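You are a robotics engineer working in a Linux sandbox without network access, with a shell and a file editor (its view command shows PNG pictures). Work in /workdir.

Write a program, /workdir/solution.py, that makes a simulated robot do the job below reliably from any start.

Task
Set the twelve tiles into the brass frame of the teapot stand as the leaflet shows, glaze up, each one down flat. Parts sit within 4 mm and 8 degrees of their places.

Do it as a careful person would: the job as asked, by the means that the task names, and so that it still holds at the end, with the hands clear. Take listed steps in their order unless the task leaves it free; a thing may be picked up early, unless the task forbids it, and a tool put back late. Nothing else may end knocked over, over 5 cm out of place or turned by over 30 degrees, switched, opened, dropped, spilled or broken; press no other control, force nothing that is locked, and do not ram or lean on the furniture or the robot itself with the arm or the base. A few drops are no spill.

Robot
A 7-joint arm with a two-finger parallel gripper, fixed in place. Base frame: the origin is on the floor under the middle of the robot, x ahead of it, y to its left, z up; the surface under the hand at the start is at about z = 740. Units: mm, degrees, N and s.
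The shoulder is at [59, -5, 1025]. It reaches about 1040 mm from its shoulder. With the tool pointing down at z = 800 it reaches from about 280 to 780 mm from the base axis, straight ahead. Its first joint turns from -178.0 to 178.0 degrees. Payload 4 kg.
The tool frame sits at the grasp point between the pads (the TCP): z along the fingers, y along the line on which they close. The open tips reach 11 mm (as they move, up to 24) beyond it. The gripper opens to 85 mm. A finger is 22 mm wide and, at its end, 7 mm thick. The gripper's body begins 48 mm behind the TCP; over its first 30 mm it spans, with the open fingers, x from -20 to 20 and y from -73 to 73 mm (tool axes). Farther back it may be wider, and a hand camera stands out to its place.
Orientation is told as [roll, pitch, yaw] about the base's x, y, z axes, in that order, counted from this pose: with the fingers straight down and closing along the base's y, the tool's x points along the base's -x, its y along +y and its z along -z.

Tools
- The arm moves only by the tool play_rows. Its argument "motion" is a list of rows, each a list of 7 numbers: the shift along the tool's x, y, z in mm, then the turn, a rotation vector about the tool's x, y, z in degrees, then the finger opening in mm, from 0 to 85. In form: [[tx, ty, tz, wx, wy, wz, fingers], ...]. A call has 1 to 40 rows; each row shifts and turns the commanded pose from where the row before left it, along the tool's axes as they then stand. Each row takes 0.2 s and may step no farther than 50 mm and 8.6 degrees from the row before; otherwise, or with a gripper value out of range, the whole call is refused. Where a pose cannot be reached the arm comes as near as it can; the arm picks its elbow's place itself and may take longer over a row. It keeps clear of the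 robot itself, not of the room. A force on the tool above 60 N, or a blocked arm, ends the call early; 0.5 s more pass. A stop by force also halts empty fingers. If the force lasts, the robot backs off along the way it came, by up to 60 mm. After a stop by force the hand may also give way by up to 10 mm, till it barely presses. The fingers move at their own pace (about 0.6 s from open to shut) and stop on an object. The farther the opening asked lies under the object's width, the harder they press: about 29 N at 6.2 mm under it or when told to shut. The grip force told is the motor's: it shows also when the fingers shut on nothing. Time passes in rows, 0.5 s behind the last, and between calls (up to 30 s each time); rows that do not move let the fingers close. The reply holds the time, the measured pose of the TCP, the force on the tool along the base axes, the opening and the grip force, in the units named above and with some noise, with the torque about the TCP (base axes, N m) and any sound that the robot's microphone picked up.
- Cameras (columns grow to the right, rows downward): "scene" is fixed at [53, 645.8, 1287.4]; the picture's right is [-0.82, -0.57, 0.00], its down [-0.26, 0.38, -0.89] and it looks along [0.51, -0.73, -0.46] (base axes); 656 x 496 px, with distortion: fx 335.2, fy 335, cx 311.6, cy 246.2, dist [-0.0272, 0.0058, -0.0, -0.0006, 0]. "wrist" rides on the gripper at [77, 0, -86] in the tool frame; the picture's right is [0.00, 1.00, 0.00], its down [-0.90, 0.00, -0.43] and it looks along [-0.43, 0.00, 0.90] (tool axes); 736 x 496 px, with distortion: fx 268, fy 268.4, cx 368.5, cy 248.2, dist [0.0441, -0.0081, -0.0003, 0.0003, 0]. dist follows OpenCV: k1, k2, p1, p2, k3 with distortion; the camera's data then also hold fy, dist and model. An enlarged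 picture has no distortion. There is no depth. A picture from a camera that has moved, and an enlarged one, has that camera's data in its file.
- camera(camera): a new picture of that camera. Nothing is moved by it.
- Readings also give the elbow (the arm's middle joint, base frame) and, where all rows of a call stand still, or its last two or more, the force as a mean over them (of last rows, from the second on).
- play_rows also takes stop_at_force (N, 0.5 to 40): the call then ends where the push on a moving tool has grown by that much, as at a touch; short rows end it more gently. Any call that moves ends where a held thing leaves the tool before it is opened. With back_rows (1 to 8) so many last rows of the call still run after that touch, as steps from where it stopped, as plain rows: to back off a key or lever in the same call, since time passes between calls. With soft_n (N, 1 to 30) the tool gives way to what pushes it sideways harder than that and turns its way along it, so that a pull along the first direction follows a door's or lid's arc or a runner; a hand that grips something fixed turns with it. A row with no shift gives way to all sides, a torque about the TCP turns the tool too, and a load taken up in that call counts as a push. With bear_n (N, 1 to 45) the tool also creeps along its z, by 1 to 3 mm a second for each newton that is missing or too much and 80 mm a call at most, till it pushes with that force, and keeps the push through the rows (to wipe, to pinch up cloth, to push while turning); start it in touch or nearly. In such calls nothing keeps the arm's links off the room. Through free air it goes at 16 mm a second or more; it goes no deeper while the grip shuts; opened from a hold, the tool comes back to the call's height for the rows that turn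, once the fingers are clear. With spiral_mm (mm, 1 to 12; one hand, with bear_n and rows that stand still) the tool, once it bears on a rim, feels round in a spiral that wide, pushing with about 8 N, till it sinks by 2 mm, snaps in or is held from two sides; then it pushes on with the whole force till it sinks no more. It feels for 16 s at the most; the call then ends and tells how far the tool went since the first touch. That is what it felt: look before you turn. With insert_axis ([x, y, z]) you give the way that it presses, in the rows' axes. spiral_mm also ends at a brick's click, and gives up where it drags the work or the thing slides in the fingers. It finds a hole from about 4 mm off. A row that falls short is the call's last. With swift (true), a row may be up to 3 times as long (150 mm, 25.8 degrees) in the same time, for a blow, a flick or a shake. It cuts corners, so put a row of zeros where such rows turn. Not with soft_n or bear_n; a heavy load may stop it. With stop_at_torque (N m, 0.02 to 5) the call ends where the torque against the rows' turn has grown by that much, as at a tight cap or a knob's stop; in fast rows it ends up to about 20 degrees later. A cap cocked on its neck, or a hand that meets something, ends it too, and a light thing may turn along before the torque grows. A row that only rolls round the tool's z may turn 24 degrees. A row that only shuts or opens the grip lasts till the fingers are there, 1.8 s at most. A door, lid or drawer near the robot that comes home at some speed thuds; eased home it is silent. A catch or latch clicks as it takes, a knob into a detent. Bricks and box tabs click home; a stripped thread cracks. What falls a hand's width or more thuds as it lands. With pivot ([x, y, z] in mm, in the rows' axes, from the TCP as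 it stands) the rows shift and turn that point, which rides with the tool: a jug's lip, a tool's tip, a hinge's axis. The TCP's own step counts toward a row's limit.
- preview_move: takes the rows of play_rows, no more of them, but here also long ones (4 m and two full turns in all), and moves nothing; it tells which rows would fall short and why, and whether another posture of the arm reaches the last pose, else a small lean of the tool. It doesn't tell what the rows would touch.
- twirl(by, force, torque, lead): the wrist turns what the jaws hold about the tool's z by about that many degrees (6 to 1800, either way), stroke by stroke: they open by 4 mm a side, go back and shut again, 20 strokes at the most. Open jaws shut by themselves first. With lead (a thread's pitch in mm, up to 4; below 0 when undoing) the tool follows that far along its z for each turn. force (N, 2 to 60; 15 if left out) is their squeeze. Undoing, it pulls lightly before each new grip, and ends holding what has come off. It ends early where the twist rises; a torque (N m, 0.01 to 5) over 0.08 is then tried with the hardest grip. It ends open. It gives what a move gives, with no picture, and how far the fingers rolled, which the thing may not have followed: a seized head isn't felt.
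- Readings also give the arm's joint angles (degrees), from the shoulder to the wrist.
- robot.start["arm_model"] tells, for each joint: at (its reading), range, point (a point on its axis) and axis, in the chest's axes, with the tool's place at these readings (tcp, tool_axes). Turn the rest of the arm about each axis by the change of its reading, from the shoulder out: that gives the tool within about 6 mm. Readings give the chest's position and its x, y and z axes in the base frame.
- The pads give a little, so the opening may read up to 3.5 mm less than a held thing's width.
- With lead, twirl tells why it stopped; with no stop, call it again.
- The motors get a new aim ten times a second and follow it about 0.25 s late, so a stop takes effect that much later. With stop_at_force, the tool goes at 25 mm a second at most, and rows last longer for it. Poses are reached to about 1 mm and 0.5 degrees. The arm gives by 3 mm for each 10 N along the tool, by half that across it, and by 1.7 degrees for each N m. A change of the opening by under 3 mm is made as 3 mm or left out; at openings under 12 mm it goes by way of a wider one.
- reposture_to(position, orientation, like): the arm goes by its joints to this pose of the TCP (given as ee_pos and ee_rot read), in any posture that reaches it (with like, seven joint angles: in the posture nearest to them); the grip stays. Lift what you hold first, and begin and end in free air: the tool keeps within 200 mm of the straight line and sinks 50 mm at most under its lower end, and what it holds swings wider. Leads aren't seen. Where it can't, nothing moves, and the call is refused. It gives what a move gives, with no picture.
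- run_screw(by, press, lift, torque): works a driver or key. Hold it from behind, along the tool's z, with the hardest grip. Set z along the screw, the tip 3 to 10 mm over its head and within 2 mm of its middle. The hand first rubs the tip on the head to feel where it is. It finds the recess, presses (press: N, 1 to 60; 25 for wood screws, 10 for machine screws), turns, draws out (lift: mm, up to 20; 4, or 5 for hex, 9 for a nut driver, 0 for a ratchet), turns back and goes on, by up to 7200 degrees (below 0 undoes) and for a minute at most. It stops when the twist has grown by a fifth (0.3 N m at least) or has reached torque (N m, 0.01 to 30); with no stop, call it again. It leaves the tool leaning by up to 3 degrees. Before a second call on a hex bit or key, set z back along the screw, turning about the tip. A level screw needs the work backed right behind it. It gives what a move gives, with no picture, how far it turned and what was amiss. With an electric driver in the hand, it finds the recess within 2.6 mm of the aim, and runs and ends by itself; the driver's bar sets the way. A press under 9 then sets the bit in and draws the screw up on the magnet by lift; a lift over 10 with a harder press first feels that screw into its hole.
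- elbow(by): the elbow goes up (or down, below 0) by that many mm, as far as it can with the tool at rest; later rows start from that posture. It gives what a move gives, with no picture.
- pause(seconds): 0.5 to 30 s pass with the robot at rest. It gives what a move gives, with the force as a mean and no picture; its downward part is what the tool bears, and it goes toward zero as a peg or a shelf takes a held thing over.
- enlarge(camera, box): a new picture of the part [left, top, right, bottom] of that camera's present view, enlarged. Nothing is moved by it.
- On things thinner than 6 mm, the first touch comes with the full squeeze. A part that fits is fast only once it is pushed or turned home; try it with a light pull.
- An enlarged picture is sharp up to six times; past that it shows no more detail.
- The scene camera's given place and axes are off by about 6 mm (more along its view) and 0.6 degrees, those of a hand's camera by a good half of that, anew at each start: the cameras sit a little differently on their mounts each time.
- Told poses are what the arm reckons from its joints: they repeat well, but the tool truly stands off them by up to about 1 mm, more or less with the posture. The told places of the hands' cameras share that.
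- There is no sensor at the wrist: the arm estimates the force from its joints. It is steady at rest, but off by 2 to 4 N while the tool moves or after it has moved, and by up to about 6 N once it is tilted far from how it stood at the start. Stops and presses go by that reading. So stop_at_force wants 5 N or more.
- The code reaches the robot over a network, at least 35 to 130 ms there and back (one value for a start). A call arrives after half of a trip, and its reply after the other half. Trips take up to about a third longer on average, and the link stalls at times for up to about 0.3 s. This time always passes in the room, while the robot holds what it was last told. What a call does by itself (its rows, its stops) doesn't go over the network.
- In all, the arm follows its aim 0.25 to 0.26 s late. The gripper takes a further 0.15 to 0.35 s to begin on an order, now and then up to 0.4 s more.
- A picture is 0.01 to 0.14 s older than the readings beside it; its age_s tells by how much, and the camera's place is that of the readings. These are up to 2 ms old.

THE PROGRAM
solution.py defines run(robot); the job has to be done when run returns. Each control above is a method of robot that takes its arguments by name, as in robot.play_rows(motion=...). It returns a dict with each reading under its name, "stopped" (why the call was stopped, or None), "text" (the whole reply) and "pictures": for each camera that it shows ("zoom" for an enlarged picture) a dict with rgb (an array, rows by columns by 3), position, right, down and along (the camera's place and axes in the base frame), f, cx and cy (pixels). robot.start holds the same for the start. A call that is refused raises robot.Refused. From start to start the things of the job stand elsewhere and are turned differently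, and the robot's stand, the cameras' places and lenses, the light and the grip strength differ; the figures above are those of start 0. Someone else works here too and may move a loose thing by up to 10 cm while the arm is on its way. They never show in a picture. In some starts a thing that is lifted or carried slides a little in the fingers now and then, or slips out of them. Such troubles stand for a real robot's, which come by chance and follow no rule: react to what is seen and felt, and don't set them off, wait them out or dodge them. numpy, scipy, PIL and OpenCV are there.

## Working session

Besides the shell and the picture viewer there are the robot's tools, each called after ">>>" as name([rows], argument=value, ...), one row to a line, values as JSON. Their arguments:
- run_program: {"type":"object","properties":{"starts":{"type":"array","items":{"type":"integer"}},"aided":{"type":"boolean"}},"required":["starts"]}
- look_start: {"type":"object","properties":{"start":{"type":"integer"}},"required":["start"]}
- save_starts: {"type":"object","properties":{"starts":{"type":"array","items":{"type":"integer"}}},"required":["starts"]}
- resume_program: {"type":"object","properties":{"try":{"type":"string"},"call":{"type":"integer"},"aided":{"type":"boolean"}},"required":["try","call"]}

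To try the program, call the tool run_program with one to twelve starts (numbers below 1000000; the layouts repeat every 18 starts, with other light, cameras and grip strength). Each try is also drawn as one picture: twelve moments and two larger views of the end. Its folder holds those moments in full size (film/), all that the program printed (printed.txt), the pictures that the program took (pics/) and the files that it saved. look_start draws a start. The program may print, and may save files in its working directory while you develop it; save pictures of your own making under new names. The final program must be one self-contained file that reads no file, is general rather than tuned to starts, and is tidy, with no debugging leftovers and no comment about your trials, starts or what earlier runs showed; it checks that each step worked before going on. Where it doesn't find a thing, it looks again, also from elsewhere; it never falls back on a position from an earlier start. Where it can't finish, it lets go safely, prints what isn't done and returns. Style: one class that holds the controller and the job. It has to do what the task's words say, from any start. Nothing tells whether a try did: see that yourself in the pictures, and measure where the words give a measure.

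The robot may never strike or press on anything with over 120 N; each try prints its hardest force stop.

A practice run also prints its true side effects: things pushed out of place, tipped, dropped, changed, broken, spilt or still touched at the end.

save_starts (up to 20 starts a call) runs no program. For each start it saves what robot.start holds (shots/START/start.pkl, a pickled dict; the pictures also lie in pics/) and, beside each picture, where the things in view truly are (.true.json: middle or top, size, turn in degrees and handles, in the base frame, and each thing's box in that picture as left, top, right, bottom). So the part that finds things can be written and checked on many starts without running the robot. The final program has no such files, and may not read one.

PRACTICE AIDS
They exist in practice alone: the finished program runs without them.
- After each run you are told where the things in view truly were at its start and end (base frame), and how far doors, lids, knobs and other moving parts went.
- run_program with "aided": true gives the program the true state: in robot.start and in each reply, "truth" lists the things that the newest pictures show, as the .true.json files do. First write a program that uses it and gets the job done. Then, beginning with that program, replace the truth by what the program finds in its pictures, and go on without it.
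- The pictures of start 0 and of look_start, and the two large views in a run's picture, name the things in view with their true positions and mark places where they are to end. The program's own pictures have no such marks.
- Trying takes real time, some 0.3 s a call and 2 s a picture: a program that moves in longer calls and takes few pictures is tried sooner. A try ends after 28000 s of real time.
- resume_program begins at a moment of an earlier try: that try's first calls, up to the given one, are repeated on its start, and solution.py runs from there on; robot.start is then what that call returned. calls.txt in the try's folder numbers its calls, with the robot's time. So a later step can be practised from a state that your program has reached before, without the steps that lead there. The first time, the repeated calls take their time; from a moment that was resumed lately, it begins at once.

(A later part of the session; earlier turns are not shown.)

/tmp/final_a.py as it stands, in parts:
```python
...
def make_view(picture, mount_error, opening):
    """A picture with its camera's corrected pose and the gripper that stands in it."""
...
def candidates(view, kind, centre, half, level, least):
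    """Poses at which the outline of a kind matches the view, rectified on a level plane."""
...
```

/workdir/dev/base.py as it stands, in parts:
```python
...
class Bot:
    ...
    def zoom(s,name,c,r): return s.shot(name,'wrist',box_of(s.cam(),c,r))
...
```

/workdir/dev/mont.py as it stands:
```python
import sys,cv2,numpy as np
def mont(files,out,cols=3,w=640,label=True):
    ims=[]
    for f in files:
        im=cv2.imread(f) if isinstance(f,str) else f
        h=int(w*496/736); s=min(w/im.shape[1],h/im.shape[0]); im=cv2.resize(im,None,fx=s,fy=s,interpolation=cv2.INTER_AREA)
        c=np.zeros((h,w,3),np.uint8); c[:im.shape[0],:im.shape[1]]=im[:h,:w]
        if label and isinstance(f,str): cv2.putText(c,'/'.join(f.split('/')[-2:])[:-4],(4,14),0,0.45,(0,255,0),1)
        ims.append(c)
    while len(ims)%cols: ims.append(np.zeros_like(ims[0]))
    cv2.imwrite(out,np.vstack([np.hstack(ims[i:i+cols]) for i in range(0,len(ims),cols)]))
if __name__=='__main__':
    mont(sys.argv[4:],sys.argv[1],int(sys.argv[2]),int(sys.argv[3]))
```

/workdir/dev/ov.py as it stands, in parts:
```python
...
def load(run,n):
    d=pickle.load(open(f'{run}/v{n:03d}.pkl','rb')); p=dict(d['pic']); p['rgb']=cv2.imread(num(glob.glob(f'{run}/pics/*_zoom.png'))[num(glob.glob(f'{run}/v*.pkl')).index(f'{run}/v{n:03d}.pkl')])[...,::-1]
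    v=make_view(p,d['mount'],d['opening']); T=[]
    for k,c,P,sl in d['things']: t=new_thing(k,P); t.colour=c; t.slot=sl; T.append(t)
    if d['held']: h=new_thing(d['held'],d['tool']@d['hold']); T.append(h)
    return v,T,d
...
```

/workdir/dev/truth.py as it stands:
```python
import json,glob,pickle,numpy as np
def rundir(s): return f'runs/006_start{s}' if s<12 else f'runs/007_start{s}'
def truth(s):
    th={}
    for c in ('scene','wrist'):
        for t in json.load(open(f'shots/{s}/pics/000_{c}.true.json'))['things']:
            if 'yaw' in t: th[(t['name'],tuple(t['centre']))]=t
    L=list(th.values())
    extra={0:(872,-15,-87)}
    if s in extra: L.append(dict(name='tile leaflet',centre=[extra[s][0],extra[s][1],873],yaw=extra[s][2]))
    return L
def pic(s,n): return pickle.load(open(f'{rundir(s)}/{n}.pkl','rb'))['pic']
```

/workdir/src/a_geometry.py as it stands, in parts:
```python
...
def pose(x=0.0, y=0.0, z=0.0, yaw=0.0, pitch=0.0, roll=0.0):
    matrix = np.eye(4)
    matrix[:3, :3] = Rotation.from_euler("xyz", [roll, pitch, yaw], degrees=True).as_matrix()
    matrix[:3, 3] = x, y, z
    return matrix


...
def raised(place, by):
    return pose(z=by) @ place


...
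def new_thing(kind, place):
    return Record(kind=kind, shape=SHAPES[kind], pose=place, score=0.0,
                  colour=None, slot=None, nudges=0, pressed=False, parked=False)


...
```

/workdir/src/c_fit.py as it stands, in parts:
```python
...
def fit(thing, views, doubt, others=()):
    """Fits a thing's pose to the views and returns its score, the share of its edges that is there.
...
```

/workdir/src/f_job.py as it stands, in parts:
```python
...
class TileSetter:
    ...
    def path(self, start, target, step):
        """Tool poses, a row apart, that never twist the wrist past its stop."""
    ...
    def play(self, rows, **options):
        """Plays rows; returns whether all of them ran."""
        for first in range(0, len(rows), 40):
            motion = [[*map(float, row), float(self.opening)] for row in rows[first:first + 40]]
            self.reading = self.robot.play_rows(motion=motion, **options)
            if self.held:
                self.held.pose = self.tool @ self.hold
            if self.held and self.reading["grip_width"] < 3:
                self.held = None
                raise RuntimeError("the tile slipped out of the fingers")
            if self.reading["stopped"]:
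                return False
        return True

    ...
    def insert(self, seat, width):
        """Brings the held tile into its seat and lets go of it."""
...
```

>>> run_program(starts=[108,109,110,111,112,113,114,115,116,117,118,119])

```text
start 108: the program ran to its end; ended at 465 s after 303 calls; force stops 0; side effects: none; picture: runs/026_start108/film.png
truly, at the start (base frame, mm): brass tile frame middle [583.0, -26.0, 752.0], turned -91.0 degrees; black corner tile middle [506.0, 265.0, 751.0], turned -73.0 degrees; teal edge tile middle [589.0, 293.0, 751.0], turned -101.0 degrees; blue star tile middle [668.0, 296.0, 751.0], turned -97.0 degrees; black corner tile middle [535.0, -206.0, 751.0], turned -97.0 degrees; teal edge tile middle [601.0, -210.0, 751.0], turned -107.0 degrees; white star tile middle [680.0, -213.0, 751.0], turned -104.0 degrees; black corner tile middle [526.0, 188.0, 751.0], turned -82.0 degrees; teal edge tile middle [590.0, 192.0, 751.0], turned -81.0 degrees; yellow star tile middle [669.0, 190.0, 751.0], turned -78.0 degrees; black corner tile middle [544.0, -301.0, 751.0], turned 41.0 degrees; teal edge tile middle [594.0, -313.0, 751.0], turned -93.0 degrees; red star tile middle [672.0, -319.0, 751.0], turned -102.0 degrees; brown tile tray middle [610.0, -261.0, 745.0], turned -94.0 degrees
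truly, at the end (base frame, mm): brass tile frame middle [583.0, -26.0, 752.0], turned -91.0 degrees; black corner tile middle [535.0, -73.0, 756.0], turned -1.0 degrees; teal edge tile middle [584.0, 22.0, 756.0], turned 179.0 degrees; blue star tile middle [552.0, 5.0, 756.0], turned -92.0 degrees; black corner tile middle [630.0, -73.0, 756.0], turned 89.0 degrees; teal edge tile middle [583.0, -74.0, 756.0], turned -1.0 degrees; white star tile middle [552.0, -57.0, 756.0], turned -91.0 degrees; black corner tile middle [537.0, 22.0, 756.0], turned -91.0 degrees; teal edge tile middle [631.0, -26.0, 756.0], turned 89.0 degrees; yellow star tile middle [613.0, -57.0, 756.0], turned -136.0 degrees; black corner tile middle [632.0, 22.0, 756.0], turned 179.0 degrees; teal edge tile middle [535.0, -25.0, 756.0], turned -91.0 degrees; red star tile middle [615.0, 5.0, 756.0], turned -47.0 degrees; brown tile tray middle [610.0, -261.0, 745.0], turned -94.0 degrees; grey tile tray middle [602.0, 243.0, 745.0], turned -89.0 degrees; tile leaflet middle [872.0, -15.0, 873.0], turned -87.0 degrees
All twelve tiles are set.

start 109: the program ran to its end; ended at 455 s after 295 calls; force stops 0; side effects: none; picture: runs/026_start109/film.png
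truly, at the start (base frame, mm): brass tile frame middle [646.0, 102.0, 752.0], turned 92.0 degrees; black corner tile middle [709.0, -234.0, 751.0], turned -124.0 degrees; teal edge tile middle [646.0, -184.0, 751.0], turned 77.0 degrees; blue star tile middle [567.0, -185.0, 751.0], turned 81.0 degrees; black corner tile middle [730.0, 305.0, 751.0], turned 87.0 degrees; teal edge tile middle [663.0, 305.0, 751.0], turned 78.0 degrees; white star tile middle [584.0, 302.0, 751.0], turned 80.0 degrees; black corner tile middle [713.0, -82.0, 751.0], turned 96.0 degrees; teal edge tile middle [649.0, -84.0, 751.0], turned 97.0 degrees; yellow star tile middle [570.0, -79.0, 751.0], turned 100.0 degrees; black corner tile middle [735.0, 406.0, 751.0], turned -179.0 degrees; teal edge tile middle [663.0, 407.0, 751.0], turned 91.0 degrees; red star tile middle [584.0, 408.0, 751.0], turned 82.0 degrees; tile leaflet middle [385.0, 121.0, 873.0], turned 89.0 degrees; brown tile tray middle [650.0, 355.0, 745.0], turned 90.0 degrees
truly, at the end (base frame, mm): brass tile frame middle [646.0, 102.0, 752.0], turned 92.0 degrees; black corner tile middle [601.0, 53.0, 756.0], turned 2.0 degrees; teal edge tile middle [645.0, 150.0, 756.0], turned -178.0 degrees; blue star tile middle [679.0, 72.0, 756.0], turned 136.0 degrees; black corner tile middle [696.0, 57.0, 756.0], turned 92.0 degrees; teal edge tile middle [648.0, 54.0, 756.0], turned 2.0 degrees; white star tile middle [677.0, 135.0, 756.0], turned 92.0 degrees; black corner tile middle [693.0, 151.0, 756.0], turned -178.0 degrees; teal edge tile middle [695.0, 103.0, 756.0], turned 92.0 degrees; yellow star tile middle [615.0, 133.0, 756.0], turned 137.0 degrees; black corner tile middle [597.0, 148.0, 756.0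], turned -88.0 degrees; teal edge tile middle [599.0, 100.0, 756.0], turned -88.0 degrees; red star tile middle [616.0, 68.0, 756.0], turned 47.0 degrees; tile leaflet middle [385.0, 121.0, 873.0], turned 89.0 degrees; grey tile tray middle [634.0, -134.0, 745.0], turned 88.0 degrees; brown tile tray middle [650.0, 355.0, 745.0], turned 90.0 degrees
All twelve tiles are set.

start 110: the program ran to its end; ended at 601 s after 360 calls; force stops 0; side effects: none; picture: runs/026_start110/film.png
truly, at the start (base frame, mm): brass tile frame middle [602.0, 169.0, 752.0], turned 76.0 degrees; black corner tile middle [718.0, -85.0, 751.0], turned 22.0 degrees; teal edge tile middle [663.0, -135.0, 751.0], turned 79.0 degrees; blue star tile middle [584.0, -138.0, 751.0], turned 83.0 degrees; black corner tile middle [742.0, 347.0, 751.0], turned 83.0 degrees; teal edge tile middle [676.0, 351.0, 751.0], turned 74.0 degrees; white star tile middle [597.0, 353.0, 751.0], turned 77.0 degrees; black corner tile middle [727.0, -31.0, 751.0], turned 97.0 degrees; teal edge tile middle [663.0, -35.0, 751.0], turned 98.0 degrees; yellow star tile middle [584.0, -32.0, 751.0], turned 102.0 degrees; black corner tile middle [756.0, 480.0, 751.0], turned -90.0 degrees; teal edge tile middle [682.0, 453.0, 751.0], turned 87.0 degrees; red star tile middle [603.0, 459.0, 751.0], turned 78.0 degrees; tile leaflet middle [382.0, 164.0, 873.0], turned 91.0 degrees
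truly, at the end (base frame, mm): brass tile frame middle [602.0, 169.0, 752.0], turned 76.0 degrees; black corner tile middle [543.0, 134.0, 756.0], turned -14.0 degrees; teal edge tile middle [613.0, 214.0, 756.0], turned 166.0 degrees; blue star tile middle [625.0, 131.0, 756.0], turned 120.0 degrees; black corner tile middle [637.0, 111.0, 756.0], turned 76.0 degrees; teal edge tile middle [590.0, 122.0, 756.0], turned -14.0 degrees; white star tile middle [641.0, 192.0, 756.0], turned 31.0 degrees; black corner tile middle [661.0, 204.0, 756.0], turned 166.0 degrees; teal edge tile middle [648.0, 157.0, 756.0], turned 76.0 degrees; yellow star tile middle [580.0, 207.0, 756.0], turned 121.0 degrees; black corner tile middle [567.0, 225.0, 756.0], turned -104.0 degrees; teal edge tile middle [555.0, 180.0, 756.0], turned -104.0 degrees; red star tile middle [565.0, 145.0, 756.0], turned 33.0 degrees; tile leaflet middle [382.0, 164.0, 873.0], turned 91.0 degrees; grey tile tray middle [650.0, -85.0, 745.0], turned 90.0 degrees; brown tile tray middle [666.0, 402.0, 745.0], turned 86.0 degrees
Looking again: the frame is not where it was.
Looking again: the black corner is not where it was.
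All twelve tiles are set.

start 111: the program ran to its end; ended at 431 s after 291 calls; force stops 0; side effects: none; picture: runs/026_start111/film.png
truly, at the start (base frame, mm): brass tile frame middle [623.0, 167.0, 752.0], turned -66.0 degrees; black corner tile middle [742.0, -241.0, 747.0], turned -6.0 degrees; teal edge tile middle [663.0, -135.0, 751.0], turned 79.0 degrees; blue star tile middle [584.0, -138.0, 751.0], turned 83.0 degrees; black corner tile middle [730.0, 356.0, 751.0], turned 87.0 degrees; teal edge tile middle [663.0, 355.0, 751.0], turned 78.0 degrees; white star tile middle [584.0, 352.0, 751.0], turned 80.0 degrees; black corner tile middle [727.0, -31.0, 751.0], turned 97.0 degrees; teal edge tile middle [663.0, -34.0, 751.0], turned 98.0 degrees; yellow star tile middle [584.0, -32.0, 751.0], turned 102.0 degrees; black corner tile middle [803.0, 453.0, 747.0], turned 93.0 degrees; teal edge tile middle [663.0, 458.0, 751.0], turned 91.0 degrees; red star tile middle [584.0, 458.0, 751.0], turned 82.0 degrees; tile leaflet middle [388.0, 117.0, 873.0], turned 92.0 degrees; brown tile tray middle [650.0, 405.0, 745.0], turned 90.0 degrees
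truly, at the end (base frame, mm): brass tile frame middle [623.0, 167.0, 752.0], turned -66.0 degrees; black corner tile middle [561.0, 191.0, 756.0], turned -66.0 degrees; teal edge tile middle [643.0, 124.0, 756.0], turned 24.0 degrees; blue star tile middle [664.0, 152.0, 756.0], turned 112.0 degrees; black corner tile middle [599.0, 105.0, 756.0], turned 25.0 degrees; teal edge tile middle [604.0, 211.0, 756.0], turned -156.0 degrees; white star tile middle [638.0, 209.0, 756.0], turned 70.0 degrees; black corner tile middle [687.0, 144.0, 756.0], turned 114.0 degrees; teal edge tile middle [666.0, 187.0, 756.0], turned 114.0 degrees; yellow star tile middle [582.0, 184.0, 756.0], turned 114.0 degrees; black corner tile middle [648.0, 231.0, 756.0], turned -156.0 degrees; teal edge tile middle [580.0, 148.0, 756.0], turned -67.0 degrees; red star tile middle [606.0, 126.0, 756.0], turned 22.0 degrees; tile leaflet middle [388.0, 117.0, 873.0], turned 92.0 degrees; grey tile tray middle [650.0, -85.0, 745.0], turned 90.0 degrees; brown tile tray middle [650.0, 405.0, 745.0], turned 90.0 degrees
All twelve tiles are set.

start 112: the program ran to its end; ended at 447 s after 286 calls; force stops 0; side effects: none; picture: runs/026_start112/film.png
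truly, at the start (base frame, mm): brass tile frame middle [645.0, 109.0, 752.0], turned 88.0 degrees; black corner tile middle [723.0, -296.0, 747.0], turned -129.0 degrees; teal edge tile middle [652.0, -192.0, 751.0], turned 80.0 degrees; blue star tile middle [573.0, -196.0, 751.0], turned 83.0 degrees; black corner tile middle [716.0, 304.0, 751.0], turned 90.0 degrees; teal edge tile middle [650.0, 300.0, 751.0], turned 81.0 degrees; white star tile middle [571.0, 293.0, 751.0], turned 83.0 degrees; black corner tile middle [715.0, -88.0, 751.0], turned 98.0 degrees; teal edge tile middle [650.0, -92.0, 751.0], turned 99.0 degrees; yellow star tile middle [572.0, -90.0, 751.0], turned 102.0 degrees; black corner tile middle [731.0, 362.0, 751.0], turned -88.0 degrees; teal edge tile middle [644.0, 402.0, 751.0], turned 94.0 degrees; red star tile middle [566.0, 399.0, 751.0], turned 85.0 degrees; tile leaflet middle [382.0, 116.0, 873.0], turned 92.0 degrees; grey tile tray middle [638.0, -143.0, 745.0], turned 91.0 degrees
truly, at the end (base frame, mm): brass tile frame middle [645.0, 109.0, 752.0], turned 88.0 degrees; black corner tile middle [599.0, 157.0, 756.0], turned -92.0 degrees; teal edge tile middle [646.0, 155.0, 756.0], turned 178.0 degrees; blue star tile middle [675.0, 76.0, 756.0], turned 134.0 degrees; black corner tile middle [596.0, 63.0, 756.0], turned -1.0 degrees; teal edge tile middle [643.0, 61.0, 756.0], turned -2.0 degrees; white star tile middle [677.0, 140.0, 756.0], turned 88.0 degrees; black corner tile middle [694.0, 155.0, 756.0], turned 178.0 degrees; teal edge tile middle [692.0, 108.0, 756.0], turned 88.0 degrees; yellow star tile middle [613.0, 140.0, 756.0], turned 133.0 degrees; black corner tile middle [691.0, 59.0, 756.0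], turned 88.0 degrees; teal edge tile middle [597.0, 110.0, 756.0], turned -92.0 degrees; red star tile middle [612.0, 79.0, 756.0], turned 87.0 degrees; tile leaflet middle [382.0, 116.0, 873.0], turned 92.0 degrees; brown tile tray middle [634.0, 349.0, 745.0], turned 93.0 degrees; grey tile tray middle [638.0, -143.0, 745.0], turned 91.0 degrees
All twelve tiles are set.

start 113: the program ran to its end; ended at 525 s after 341 calls; force stops 0; side effects: none; picture: runs/026_start113/film.png
truly, at the start (base frame, mm): brass tile frame middle [618.0, 161.0, 752.0], turned 96.0 degrees; black corner tile middle [738.0, -140.0, 751.0], turned -113.0 degrees; teal edge tile middle [663.0, -135.0, 751.0], turned 79.0 degrees; blue star tile middle [584.0, -138.0, 751.0], turned 83.0 degrees; black corner tile middle [730.0, 355.0, 751.0], turned 87.0 degrees; teal edge tile middle [663.0, 355.0, 751.0], turned 78.0 degrees; white star tile middle [584.0, 352.0, 751.0], turned 80.0 degrees; black corner tile middle [727.0, -31.0, 751.0], turned 97.0 degrees; teal edge tile middle [663.0, -35.0, 751.0], turned 98.0 degrees; yellow star tile middle [584.0, -32.0, 751.0], turned 102.0 degrees; black corner tile middle [770.0, 569.0, 747.0], turned -12.0 degrees; teal edge tile middle [663.0, 457.0, 751.0], turned 91.0 degrees; red star tile middle [584.0, 458.0, 751.0], turned 82.0 degrees; tile leaflet middle [389.0, 161.0, 873.0], turned 85.0 degrees; grey tile tray middle [650.0, -85.0, 745.0], turned 90.0 degrees
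truly, at the end (base frame, mm): brass tile frame middle [618.0, 161.0, 752.0], turned 96.0 degrees; black corner tile middle [577.0, 109.0, 756.0], turned 6.0 degrees; teal edge tile middle [613.0, 209.0, 756.0], turned -174.0 degrees; blue star tile middle [652.0, 132.0, 756.0], turned 141.0 degrees; black corner tile middle [670.0, 119.0, 756.0], turned 96.0 degrees; teal edge tile middle [624.0, 113.0, 756.0], turned 6.0 degrees; white star tile middle [646.0, 197.0, 756.0], turned 100.0 degrees; black corner tile middle [661.0, 215.0, 756.0], turned -173.0 degrees; teal edge tile middle [666.0, 167.0, 756.0], turned 97.0 degrees; yellow star tile middle [585.0, 189.0, 756.0], turned 142.0 degrees; black corner tile middle [566.0, 203.0, 756.0], turned -83.0 degrees; teal edge tile middle [571.0, 156.0, 756.0], turned -83.0 degrees; red star tile middle [592.0, 128.0, 756.0], turned 51.0 degrees; tile leaflet middle [389.0, 161.0, 873.0], turned 85.0 degrees; grey tile tray middle [650.0, -85.0, 745.0], turned 90.0 degrees; brown tile tray middle [650.0, 405.0, 745.0], turned 90.0 degrees
All twelve tiles are set.

start 114: the program ran to its end; ended at 165 s after 86 calls; force stops 0; side effects: none; picture: runs/026_start114/film.png
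truly, at the start (base frame, mm): brass tile frame middle [637.0, 119.0, 752.0], turned 180.0 degrees; black corner tile middle [835.0, -250.0, 747.0], turned 43.0 degrees; teal edge tile middle [663.0, -185.0, 751.0], turned 79.0 degrees; blue star tile middle [584.0, -188.0, 751.0], turned 83.0 degrees; black corner tile middle [730.0, 305.0, 751.0], turned 87.0 degrees; teal edge tile middle [663.0, 305.0, 751.0], turned 78.0 degrees; white star tile middle [584.0, 302.0, 751.0], turned 80.0 degrees; black corner tile middle [727.0, -81.0, 751.0], turned 97.0 degrees; teal edge tile middle [663.0, -85.0, 751.0], turned 98.0 degrees; yellow star tile middle [584.0, -82.0, 751.0], turned 102.0 degrees; black corner tile middle [709.0, 387.0, 751.0], turned -19.0 degrees; teal edge tile middle [663.0, 407.0, 751.0], turned 91.0 degrees; red star tile middle [584.0, 408.0, 751.0], turned 82.0 degrees; tile leaflet middle [385.0, 134.0, 873.0], turned 96.0 degrees; brown tile tray middle [650.0, 355.0, 745.0], turned 90.0 degrees
truly, at the end (base frame, mm): brass tile frame middle [637.0, 119.0, 752.0], turned 180.0 degrees; black corner tile middle [835.0, -250.0, 747.0], turned 43.0 degrees; teal edge tile middle [663.0, -185.0, 751.0], turned 79.0 degrees; blue star tile middle [584.0, -188.0, 751.0], turned 83.0 degrees; black corner tile middle [730.0, 305.0, 751.0], turned 87.0 degrees; teal edge tile middle [663.0, 305.0, 751.0], turned 78.0 degrees; white star tile middle [584.0, 302.0, 751.0], turned 80.0 degrees; black corner tile middle [727.0, -81.0, 751.0], turned 97.0 degrees; teal edge tile middle [663.0, -85.0, 751.0], turned 98.0 degrees; yellow star tile middle [584.0, -82.0, 751.0], turned 102.0 degrees; black corner tile middle [709.0, 387.0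, 751.0], turned -19.0 degrees; red star tile middle [584.0, 408.0, 751.0], turned 82.0 degrees; grey tile tray middle [650.0, -135.0, 745.0], turned 90.0 degrees; tile leaflet middle [385.0, 134.0, 873.0], turned 96.0 degrees; brown tile tray middle [650.0, 355.0, 745.0], turned 90.0 degrees
Looking again: the frame is not where it was.
Looking again: the frame is not where it was.
Looking again: the frame is not where it was.
Looking again: the frame is not where it was.
Not set: black corner, black corner, black corner, black corner, teal edge, teal edge, teal edge, teal edge, red star, yellow star, white star, blue star.

start 115: the program ran to its end; ended at 492 s after 318 calls; force stops 0; side effects: none; picture: runs/026_start115/film.png
truly, at the start (base frame, mm): brass tile frame middle [670.0, 184.0, 752.0], turned 82.0 degrees; black corner tile middle [730.0, -184.0, 751.0], turned 32.0 degrees; teal edge tile middle [660.0, -143.0, 751.0], turned 78.0 degrees; blue star tile middle [582.0, -144.0, 751.0], turned 82.0 degrees; black corner tile middle [730.0, 355.0, 751.0], turned 87.0 degrees; teal edge tile middle [663.0, 355.0, 751.0], turned 78.0 degrees; white star tile middle [584.0, 352.0, 751.0], turned 80.0 degrees; black corner tile middle [727.0, -40.0, 751.0], turned 96.0 degrees; teal edge tile middle [662.0, -42.0, 751.0], turned 97.0 degrees; yellow star tile middle [584.0, -38.0, 751.0], turned 101.0 degrees; black corner tile middle [795.0, 547.0, 747.0], turned -160.0 degrees; teal edge tile middle [663.0, 457.0, 751.0], turned 91.0 degrees; red star tile middle [584.0, 458.0, 751.0], turned 82.0 degrees; tile leaflet middle [390.0, 97.0, 873.0], turned 91.0 degrees; brown tile tray middle [650.0, 405.0, 745.0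], turned 90.0 degrees
truly, at the end (base frame, mm): brass tile frame middle [670.0, 184.0, 752.0], turned 82.0 degrees; black corner tile middle [617.0, 145.0, 756.0], turned -8.0 degrees; teal edge tile middle [677.0, 231.0, 756.0], turned 172.0 degrees; blue star tile middle [696.0, 150.0, 756.0], turned 128.0 degrees; black corner tile middle [710.0, 131.0, 756.0], turned 82.0 degrees; teal edge tile middle [664.0, 137.0, 756.0], turned -8.0 degrees; white star tile middle [704.0, 211.0, 756.0], turned 82.0 degrees; black corner tile middle [725.0, 225.0, 756.0], turned 172.0 degrees; teal edge tile middle [717.0, 177.0, 756.0], turned 82.0 degrees; yellow star tile middle [643.0, 221.0, 756.0], turned 128.0 degrees; black corner tile middle [630.0, 239.0, 756.0], turned -98.0 degrees; teal edge tile middle [623.0, 191.0, 756.0], turned -98.0 degrees; red star tile middle [634.0, 158.0, 756.0], turned 37.0 degrees; brown tile tray middle [650.0, 405.0, 745.0], turned 90.0 degrees; tile leaflet middle [390.0, 97.0, 873.0], turned 91.0 degrees; grey tile tray middle [649.0, -93.0, 745.0], turned 89.0 degrees
All twelve tiles are set.

start 116: the program ran to its end; ended at 541 s after 313 calls; force stops 0; side effects: none; picture: runs/026_start116/film.png
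truly, at the start (base frame, mm): brass tile frame middle [619.0, -21.0, 752.0], turned -87.0 degrees; black corner tile middle [519.0, 341.0, 751.0], turned -85.0 degrees; teal edge tile middle [594.0, 299.0, 751.0], turned -99.0 degrees; blue star tile middle [673.0, 306.0, 751.0], turned -95.0 degrees; black corner tile middle [520.0, -206.0, 751.0], turned -93.0 degrees; teal edge tile middle [587.0, -205.0, 751.0], turned -102.0 degrees; white star tile middle [666.0, -202.0, 751.0], turned -100.0 degrees; black corner tile middle [534.0, 193.0, 751.0], turned -80.0 degrees; teal edge tile middle [598.0, 199.0, 751.0], turned -79.0 degrees; yellow star tile middle [677.0, 200.0, 751.0], turned -76.0 degrees; black corner tile middle [448.0, -356.0, 747.0], turned 96.0 degrees; teal edge tile middle [587.0, -308.0, 751.0], turned -89.0 degrees; red star tile middle [666.0, -308.0, 751.0], turned -98.0 degrees; brown tile tray middle [600.0, -255.0, 745.0], turned -90.0 degrees
truly, at the end (base frame, mm): brass tile frame middle [619.0, -21.0, 752.0], turned -87.0 degrees; black corner tile middle [665.0, 29.0, 756.0], turned -177.0 degrees; teal edge tile middle [572.0, -23.0, 756.0], turned -87.0 degrees; blue star tile middle [585.0, 10.0, 756.0], turned -132.0 degrees; black corner tile middle [569.0, 24.0, 756.0], turned -87.0 degrees; teal edge tile middle [666.0, -18.0, 756.0], turned 93.0 degrees; white star tile middle [590.0, -54.0, 756.0], turned -87.0 degrees; black corner tile middle [574.0, -70.0, 756.0], turned 3.0 degrees; teal edge tile middle [621.0, -69.0, 756.0], turned 3.0 degrees; yellow star tile middle [653.0, -51.0, 756.0], turned -132.0 degrees; black corner tile middle [669.0, -67.0, 756.0], turned 93.0 degrees; teal edge tile middle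 [616.0, 27.0, 756.0], turned -177.0 degrees; red star tile middle [648.0, 13.0, 756.0], turned -87.0 degrees; brown tile tray middle [600.0, -255.0, 745.0], turned -90.0 degrees; tile leaflet middle [871.0, -4.0, 873.0], turned -86.0 degrees; grey tile tray middle [609.0, 250.0, 745.0], turned -88.0 degrees
Looking again: the fingers did not close on the black corner.
All twelve tiles are set.

start 117: the program ran to its end; ended at 658 s after 388 calls; force stops 0; side effects: none; picture: runs/026_start117/film.png
truly, at the start (base frame, mm): brass tile frame middle [629.0, 84.0, 752.0], turned 96.0 degrees; black corner tile middle [797.0, -209.0, 747.0], turned -94.0 degrees; teal edge tile middle [663.0, -235.0, 751.0], turned 79.0 degrees; blue star tile middle [584.0, -238.0, 751.0], turned 83.0 degrees; black corner tile middle [730.0, 256.0, 751.0], turned 87.0 degrees; teal edge tile middle [663.0, 255.0, 751.0], turned 78.0 degrees; white star tile middle [584.0, 252.0, 751.0], turned 80.0 degrees; black corner tile middle [727.0, -131.0, 751.0], turned 97.0 degrees; teal edge tile middle [663.0, -134.0, 751.0], turned 98.0 degrees; yellow star tile middle [584.0, -132.0, 751.0], turned 102.0 degrees; black corner tile middle [779.0, 451.0, 747.0], turned 8.0 degrees; teal edge tile middle [663.0, 358.0, 751.0], turned 91.0 degrees; red star tile middle [584.0, 358.0, 751.0], turned 82.0 degrees; tile leaflet middle [372.0, 57.0, 873.0], turned 91.0 degrees; brown tile tray middle [650.0, 305.0, 745.0], turned 90.0 degrees
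truly, at the end (base frame, mm): brass tile frame middle [629.0, 84.0, 752.0], turned 96.0 degrees; black corner tile middle [587.0, 32.0, 756.0], turned 5.0 degrees; teal edge tile middle [625.0, 131.0, 756.0], turned -174.0 degrees; blue star tile middle [665.0, 56.0, 756.0], turned 97.0 degrees; black corner tile middle [682.0, 41.0, 756.0], turned 96.0 degrees; teal edge tile middle [634.0, 36.0, 756.0], turned 5.0 degrees; white star tile middle [657.0, 119.0, 756.0], turned 48.0 degrees; black corner tile middle [672.0, 136.0, 756.0], turned -175.0 degrees; teal edge tile middle [677.0, 89.0, 756.0], turned 96.0 degrees; yellow star tile middle [594.0, 111.0, 756.0], turned 140.0 degrees; black corner tile middle [577.0, 126.0, 756.0], turned -85.0 degrees; teal edge tile middle [582.0, 79.0, 756.0], turned -84.0 degrees; red star tile middle [602.0, 49.0, 756.0], turned 6.0 degrees; tile leaflet middle [372.0, 57.0, 873.0], turned 91.0 degrees; brown tile tray middle [650.0, 305.0, 745.0], turned 90.0 degrees; grey tile tray middle [650.0, -185.0, 745.0], turned 90.0 degrees
Looking again: the tile slipped out of the fingers.
Looking again: a move was stopped: stopped in row 4: the held thing left the tool; the commanded pose is now the measured one.
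All twelve tiles are set.

start 118: the program ran to its end; ended at 516 s after 326 calls; force stops 0; side effects: none; picture: runs/026_start118/film.png
truly, at the start (base frame, mm): brass tile frame middle [624.0, 163.0, 752.0], turned 111.0 degrees; black corner tile middle [728.0, -245.0, 747.0], turned 127.0 degrees; teal edge tile middle [663.0, -135.0, 751.0], turned 79.0 degrees; blue star tile middle [584.0, -138.0, 751.0], turned 83.0 degrees; black corner tile middle [723.0, 356.0, 751.0], turned 88.0 degrees; teal edge tile middle [657.0, 354.0, 751.0], turned 79.0 degrees; white star tile middle [578.0, 349.0, 751.0], turned 82.0 degrees; black corner tile middle [727.0, -31.0, 751.0], turned 97.0 degrees; teal edge tile middle [663.0, -35.0, 751.0], turned 98.0 degrees; yellow star tile middle [584.0, -32.0, 751.0], turned 102.0 degrees; black corner tile middle [810.0, 539.0, 747.0], turned 173.0 degrees; teal edge tile middle [654.0, 457.0, 751.0], turned 92.0 degrees; red star tile middle [576.0, 455.0, 751.0], turned 83.0 degrees; tile leaflet middle [385.0, 181.0, 873.0], turned 91.0 degrees; brown tile tray middle [643.0, 404.0, 745.0], turned 91.0 degrees; grey tile tray middle [650.0, -85.0, 745.0], turned 90.0 degrees
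truly, at the end (base frame, mm): brass tile frame middle [624.0, 163.0, 752.0], turned 111.0 degrees; black corner tile middle [651.0, 226.0, 756.0], turned -159.0 degrees; teal edge tile middle [668.0, 181.0, 756.0], turned 112.0 degrees; blue star tile middle [663.0, 145.0, 756.0], turned 112.0 degrees; black corner tile middle [597.0, 101.0, 756.0], turned 22.0 degrees; teal edge tile middle [641.0, 119.0, 756.0], turned 21.0 degrees; white star tile middle [640.0, 204.0, 756.0], turned 66.0 degrees; black corner tile middle [686.0, 136.0, 756.0], turned 111.0 degrees; teal edge tile middle [606.0, 207.0, 756.0], turned -159.0 degrees; yellow star tile middle [583.0, 180.0, 756.0], turned 110.0 degrees; black corner tile middle [563.0, 190.0, 756.0], turned -69.0 degrees; teal edge tile middle [580.0, 146.0, 756.0], turned -69.0 degrees; red star tile middle [606.0, 122.0, 756.0], turned 19.0 degrees; tile leaflet middle [385.0, 181.0, 873.0], turned 91.0 degrees; grey tile tray middle [650.0, -85.0, 745.0], turned 90.0 degrees; brown tile tray middle [643.0, 404.0, 745.0], turned 91.0 degrees
Looking again: the teal edge is not where it was.
All twelve tiles are set.

start 119: the program ran to its end; ended at 496 s after 323 calls; force stops 0; side effects: none; picture: runs/026_start119/film.png
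truly, at the start (base frame, mm): brass tile frame middle [626.0, 52.0, 752.0], turned 163.0 degrees; black corner tile middle [853.0, -293.0, 747.0], turned 86.0 degrees; teal edge tile middle [657.0, -242.0, 751.0], turned 82.0 degrees; blue star tile middle [578.0, -249.0, 751.0], turned 86.0 degrees; black corner tile middle [738.0, 255.0, 751.0], turned 93.0 degrees; teal edge tile middle [672.0, 248.0, 751.0], turned 84.0 degrees; white star tile middle [594.0, 236.0, 751.0], turned 86.0 degrees; black corner tile middle [715.0, -135.0, 751.0], turned 100.0 degrees; teal edge tile middle [651.0, -141.0, 751.0], turned 101.0 degrees; yellow star tile middle [572.0, -143.0, 751.0], turned 105.0 degrees; black corner tile middle [764.0, 439.0, 747.0], turned -172.0 degrees; teal edge tile middle [661.0, 350.0, 751.0], turned 97.0 degrees; red star tile middle [583.0, 342.0, 751.0], turned 88.0 degrees; tile leaflet middle [372.0, 40.0, 873.0], turned 90.0 degrees; grey tile tray middle [641.0, -193.0, 745.0], turned 93.0 degrees; brown tile tray middle [654.0, 296.0, 745.0], turned 96.0 degrees
truly, at the end (base frame, mm): brass tile frame middle [626.0, 52.0, 752.0], turned 163.0 degrees; black corner tile middle [594.0, 112.0, 756.0], turned -107.0 degrees; teal edge tile middle [639.0, 98.0, 756.0], turned 162.0 degrees; blue star tile middle [645.0, 13.0, 756.0], turned 116.0 degrees; black corner tile middle [566.0, 21.0, 756.0], turned -17.0 degrees; teal edge tile middle [612.0, 7.0, 756.0], turned -17.0 degrees; white star tile middle [667.0, 74.0, 756.0], turned 74.0 degrees; black corner tile middle [686.0, 84.0, 756.0], turned 164.0 degrees; teal edge tile middle [671.0, 39.0, 756.0], turned 73.0 degrees; yellow star tile middle [606.0, 92.0, 756.0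], turned 118.0 degrees; black corner tile middle [657.0, -8.0, 756.0], turned 73.0 degrees; teal edge tile middle [580.0, 66.0, 756.0], turned -107.0 degrees; red star tile middle [587.0, 31.0, 756.0], turned 72.0 degrees; tile leaflet middle [372.0, 40.0, 873.0], turned 90.0 degrees; grey tile tray middle [641.0, -193.0, 745.0], turned 93.0 degrees; brown tile tray middle [654.0, 296.0, 745.0], turned 96.0 degrees
All twelve tiles are set.
```

```bash
cd /workdir; ls runs/026_start114 runs/026_start114/pics | tr '\n' ' ' | cut -c1-1500; echo; awk '{printf "%s:%s ", $1, $4}' runs/026_start114/calls.txt | sed 's/play_rows/P/g; s/enlarge/E/g' | cut -c1-900; python3 - <<'EOF'
import sys,glob,cv2
sys.path.insert(0,'/workdir/dev')
from mont import mont
fs=sorted(glob.glob('/workdir/runs/026_start114/pics/*zoom.png'))[:12]
ims=[]
for f in fs:
    im=cv2.imread(f); cv2.putText(im,f.split('/')[-1][:3],(8,40),0,1.4,(0,255,0),3); ims.append(im)
mont(ims,'/workdir/my/m1.png',4,490)
EOF
```

```text
runs/026_start114: calls.txt film film.png pics printed.txt solution.py  runs/026_start114/pics: 000_scene.json 000_scene.png 000_wrist.json 000_wrist.png 006_zoom.json 006_zoom.png 009_zoom.json 009_zoom.png 011_zoom.json 011_zoom.png 014_zoom.json 014_zoom.png 016_zoom.json 016_zoom.png 019_zoom.json 019_zoom.png 029_zoom.json 029_zoom.png 032_zoom.json 032_zoom.png 039_zoom.json 039_zoom.png 042_zoom.json 042_zoom.png 044_zoom.json 044_zoom.png 054_zoom.json 054_zoom.png 057_zoom.json 057_zoom.png 064_zoom.json 064_zoom.png 067_zoom.json 067_zoom.png 069_zoom.json 069_zoom.png 072_zoom.json 072_zoom.png 074_zoom.json 074_zoom.png 076_zoom.json 076_zoom.png 086_zoom.json 086_zoom.png 089_zoom.json 089_zoom.png 096_zoom.json 096_zoom.png 098_zoom.json 098_zoom.png 101_zoom.json 101_zoom.png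 103_zoom.json 103_zoom.png 105_zoom.json 105_zoom.png 

1:P 2:P 3:reposture_to 4:P 5:E 6:P 7:E 8:P 9:E 10:P 11:E 12:P 13:E 14:P 15:E 16:P 17:P 18:P 19:P 20:P 21:P 22:P 23:E 24:P 25:E 26:P 27:P 28:P 29:reposture_to 30:P 31:E 32:P 33:E 34:P 35:E 36:P 37:P 38:P 39:P 40:P 41:P 42:P 43:E 44:P 45:E 46:P 47:P 48:P 49:reposture_to 50:P 51:E 52:P 53:E 54:P 55:E 56:P 57:E 58:P 59:E 60:P 61:E 62:P 63:P 64:P 65:P 66:P 67:P 68:P 69:E 70:P 71:E 72:P 73:P 74:P 75:reposture_to 76:P 77:E 78:P 79:E 80:P 81:E 82:P 83:E 84:P 85:E 86:P 
```

View /workdir/my/m1.png

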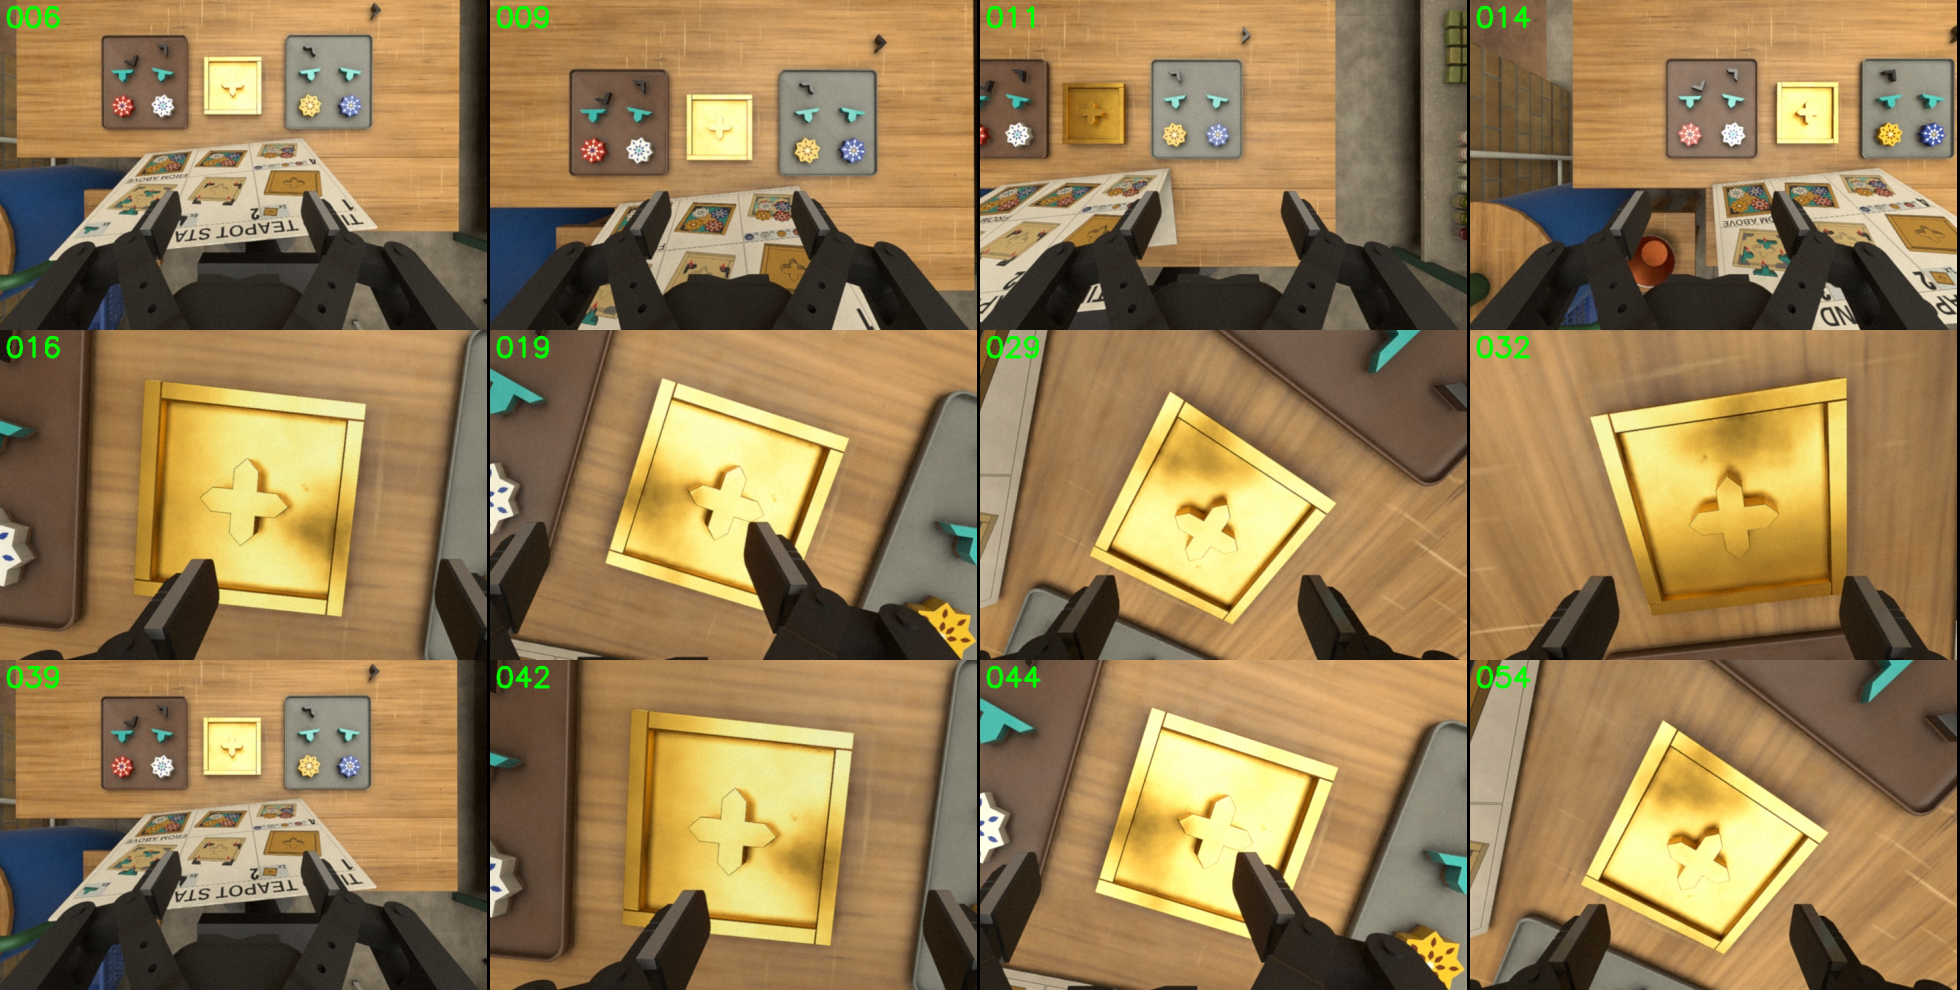

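```bash
cd /workdir; export OMP_NUM_THREADS=1 OPENBLAS_NUM_THREADS=1; cat runs/026_start114/pics/032_zoom.json | cut -c1-500; echo; cat > dev/fin.py <<'EOF'
# views from the pictures of a run of the final build
from lib import *
import json
def fview(f,mount=np.eye(4),opening=85):
    d=json.load(open(f[:-4]+'.json')); d=dict(d); d['rgb']=cv2.imread(f)[...,::-1]
    if 'f' not in d: d['f']=d['fx']
    return make_view(d,mount,opening)
def zooms(run): return sorted(glob.glob(f'runs/{run}/pics/*zoom.png'))
EOF
cat > dev/t17.py <<'EOF'
from fin import *
from multiprocessing import Pool
def one(a):
    f,c=a; v=fview(f); o=[]
    C=candidates(v,'frame',c,(125,125),759,0.2)[:4]
    for s,P in C:
        t=new_thing('frame',raised(P,5)); s1=fit(t,[v],(3,4,.6,2)); p1=t.pose[:3,3].copy(); s2=fit(t,[v],(3,4,.7,1.5)); o.append(f"c{s:.2f} {p1.round(1)} {s1:.2f}/{s2:.2f}")
    return f[5:]+' '+' | '.join(o[:2])
if __name__=='__main__':
    Z=zooms('026_start114'); L=[(f,(637,119)) for f in Z]
    L+=[(f,(602,169)) for f in zooms('026_start110')[:10]]
    for o in Pool(2).imap(one,L): print(o)
EOF
python3 dev/t17.py
```

```text
{"position": [625.4, 30.3, 957.3], "right": [-0.99, 0.1413, -0.0027], "down": [0.1264, 0.8932, 0.4315], "along": [0.0634, 0.4269, -0.9021], "f": 515.3, "cx": 399.5, "cy": 299.2, "age_s": 0.099}

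026_start114/pics/006_zoom.png c0.59 [639.2 121.6 757.1] 0.91/0.91 | c0.52 [628.4 121.5 756.6] 0.74/0.62
026_start114/pics/009_zoom.png c0.64 [640.1 120.8 758. ] 0.91/0.91 | c0.47 [629.7 120.8 757.9] 0.74/0.74
026_start114/pics/011_zoom.png c0.46 [639.6 119.5 756.5] 0.85/0.85 | c0.43 [639.5 119.2 757. ] 0.85/0.85
026_start114/pics/014_zoom.png c0.56 [639.6 123.2 757.8] 0.87/0.87 | c0.51 [639.7 133.5 757.2] 0.74/0.74
026_start114/pics/016_zoom.png c0.39 [638.4 121.1 754.5] 0.96/0.96 | c0.21 [627.6 121.2 754.6] 0.67/0.67
026_start114/pics/019_zoom.png c0.37 [638.  121.6 754.6] 0.96/0.96 | c0.23 [644.8  75.4 771.1] 0.49/0.48
026_start114/pics/029_zoom.png c0.41 [636.2 116.6 754.6] 0.96/0.96 | c0.38 [636.2 116.6 754.6] 0.96/0.96
026_start114/pics/032_zoom.png c0.36 [639.3 120.2 754.8] 0.90/0.90 | c0.33 [639.3 109.4 754.9] 0.64/0.63
026_start114/pics/039_zoom.png c0.60 [638.8 120.9 758.3] 0.91/0.91 | c0.53 [628.3 120.8 758. ] 0.72/0.73
026_start114/pics/042_zoom.png c0.38 [638.5 121.4 754.8] 0.96/0.96 | c0.26 [645.3 111.9 771.8] 0.53/0.54
026_start114/pics/044_zoom.png c0.36 [637.9 121.2 754.6] 0.96/0.96 | c0.25 [654.2 121.1 755. ] 0.59/0.66
026_start114/pics/054_zoom.png c0.41 [636.3 116.7 754.7] 0.96/0.96 | c0.39 [636.3 116.7 754.7] 0.96/0.96
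026_start114/pics/057_zoom.png c0.34 [639.3 119.9 754.8] 0.88/0.88 | c0.33 [639.2 109.1 754.8] 0.63/0.62
026_start114/pics/064_zoom.png c0.61 [638.4 121.2 759.1] 0.89/0.89 | c0.54 [627.7 121.3 759. ] 0.73/0.64
026_start114/pics/067_zoom.png c0.64 [639.6 121.2 757.6] 0.91/0.91 | c0.25 [639.3 160.9 759.4] 0.58/0.58
026_start114/pics/069_zoom.png c0.47 [639.4 119.7 755.9] 0.86/0.86 | c0.44 [639.3 119.3 756.5] 0.86/0.86
026_start114/pics/072_zoom.png c0.58 [639.7 123.  757.6] 0.87/0.87 | c0.52 [639.8 133.1 757. ] 0.75/0.75
026_start114/pics/074_zoom.png c0.37 [638.3 121.5 754.4] 0.96/0.96
026_start114/pics/076_zoom.png c0.41 [638.3 120.9 754.4] 0.97/0.97 | c0.25 [627.4 120.9 754.4] 0.64/0.64
026_start114/pics/086_zoom.png c0.41 [636.1 116.6 754.6] 0.96/0.96 | c0.37 [636.1 116.6 754.6] 0.96/0.96
026_start114/pics/089_zoom.png c0.37 [639.1 120.1 754.7] 0.90/0.90 | c0.34 [638.9 109.4 754.5] 0.61/0.58
026_start114/pics/096_zoom.png c0.62 [638.  121.4 759.1] 0.89/0.89 | c0.52 [637.9 121.3 759.3] 0.89/0.89
026_start114/pics/098_zoom.png c0.60 [639.9 120.9 758.1] 0.91/0.91 | c0.46 [629.6 120.8 757.5] 0.75/0.76
026_start114/pics/101_zoom.png c0.43 [639.8 120.6 755.1] 0.81/0.81 | c0.37 [628.8 119.9 755.9] 0.68/0.68
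026_start114/pics/103_zoom.png c0.59 [639.3 123.  757.7] 0.85/0.85 | c0.55 [639.4 133.5 757.3] 0.74/0.66
026_start114/pics/105_zoom.png c0.37 [638.4 121.1 754.5] 0.96/0.96 | c0.21 [627.5 121.2 754.6] 0.67/0.67
026_start110/pics/006_zoom.png c0.61 [602.9 170.2 762.5] 0.92/0.92 | c0.49 [593.1 172.8 762. ] 0.73/0.73
026_start110/pics/009_zoom.png c0.44 [602.8 170.2 759.8] 0.97/0.97 | c0.20 [589.7 162.4 759.8] 0.49/0.49
026_start110/pics/011_zoom.png c0.43 [603.  170.4 759.8] 0.97/0.97 | c0.22 [592.6 173.  759.8] 0.62/0.97
026_start110/pics/021_zoom.png c0.42 [601.5 168.7 759.6] 0.97/0.97 | c0.23 [614.5 176.5 759.7] 0.50/0.50
026_start110/pics/024_zoom.png c0.38 [602.7 169.4 759.8] 0.92/0.92 | c0.22 [590.  161.6 758.8] 0.43/0.44
026_start110/pics/031_zoom.png c0.65 [602.7 170.4 762.2] 0.94/0.94 | c0.24 [611.2 204.4 762.8] 0.53/0.53
026_start110/pics/034_zoom.png c0.67 [603.5 169.9 761.7] 0.95/0.95 | c0.41 [603.5 169.9 761.7] 0.95/0.95
026_start110/pics/036_zoom.png c0.52 [600.3 158.7 761.1] 0.69/0.69 | c0.51 [602.8 169.  760.8] 0.85/0.85
026_start110/pics/039_zoom.png c0.65 [604.1 171.7 761.6] 0.93/0.93 | c0.46 [596.9 183.7 760.1] 0.66/0.66
026_start110/pics/041_zoom.png c0.43 [602.9 170.2 759.8] 0.97/0.97 | c0.20 [618.5 166.2 759.4] 0.56/0.64
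```

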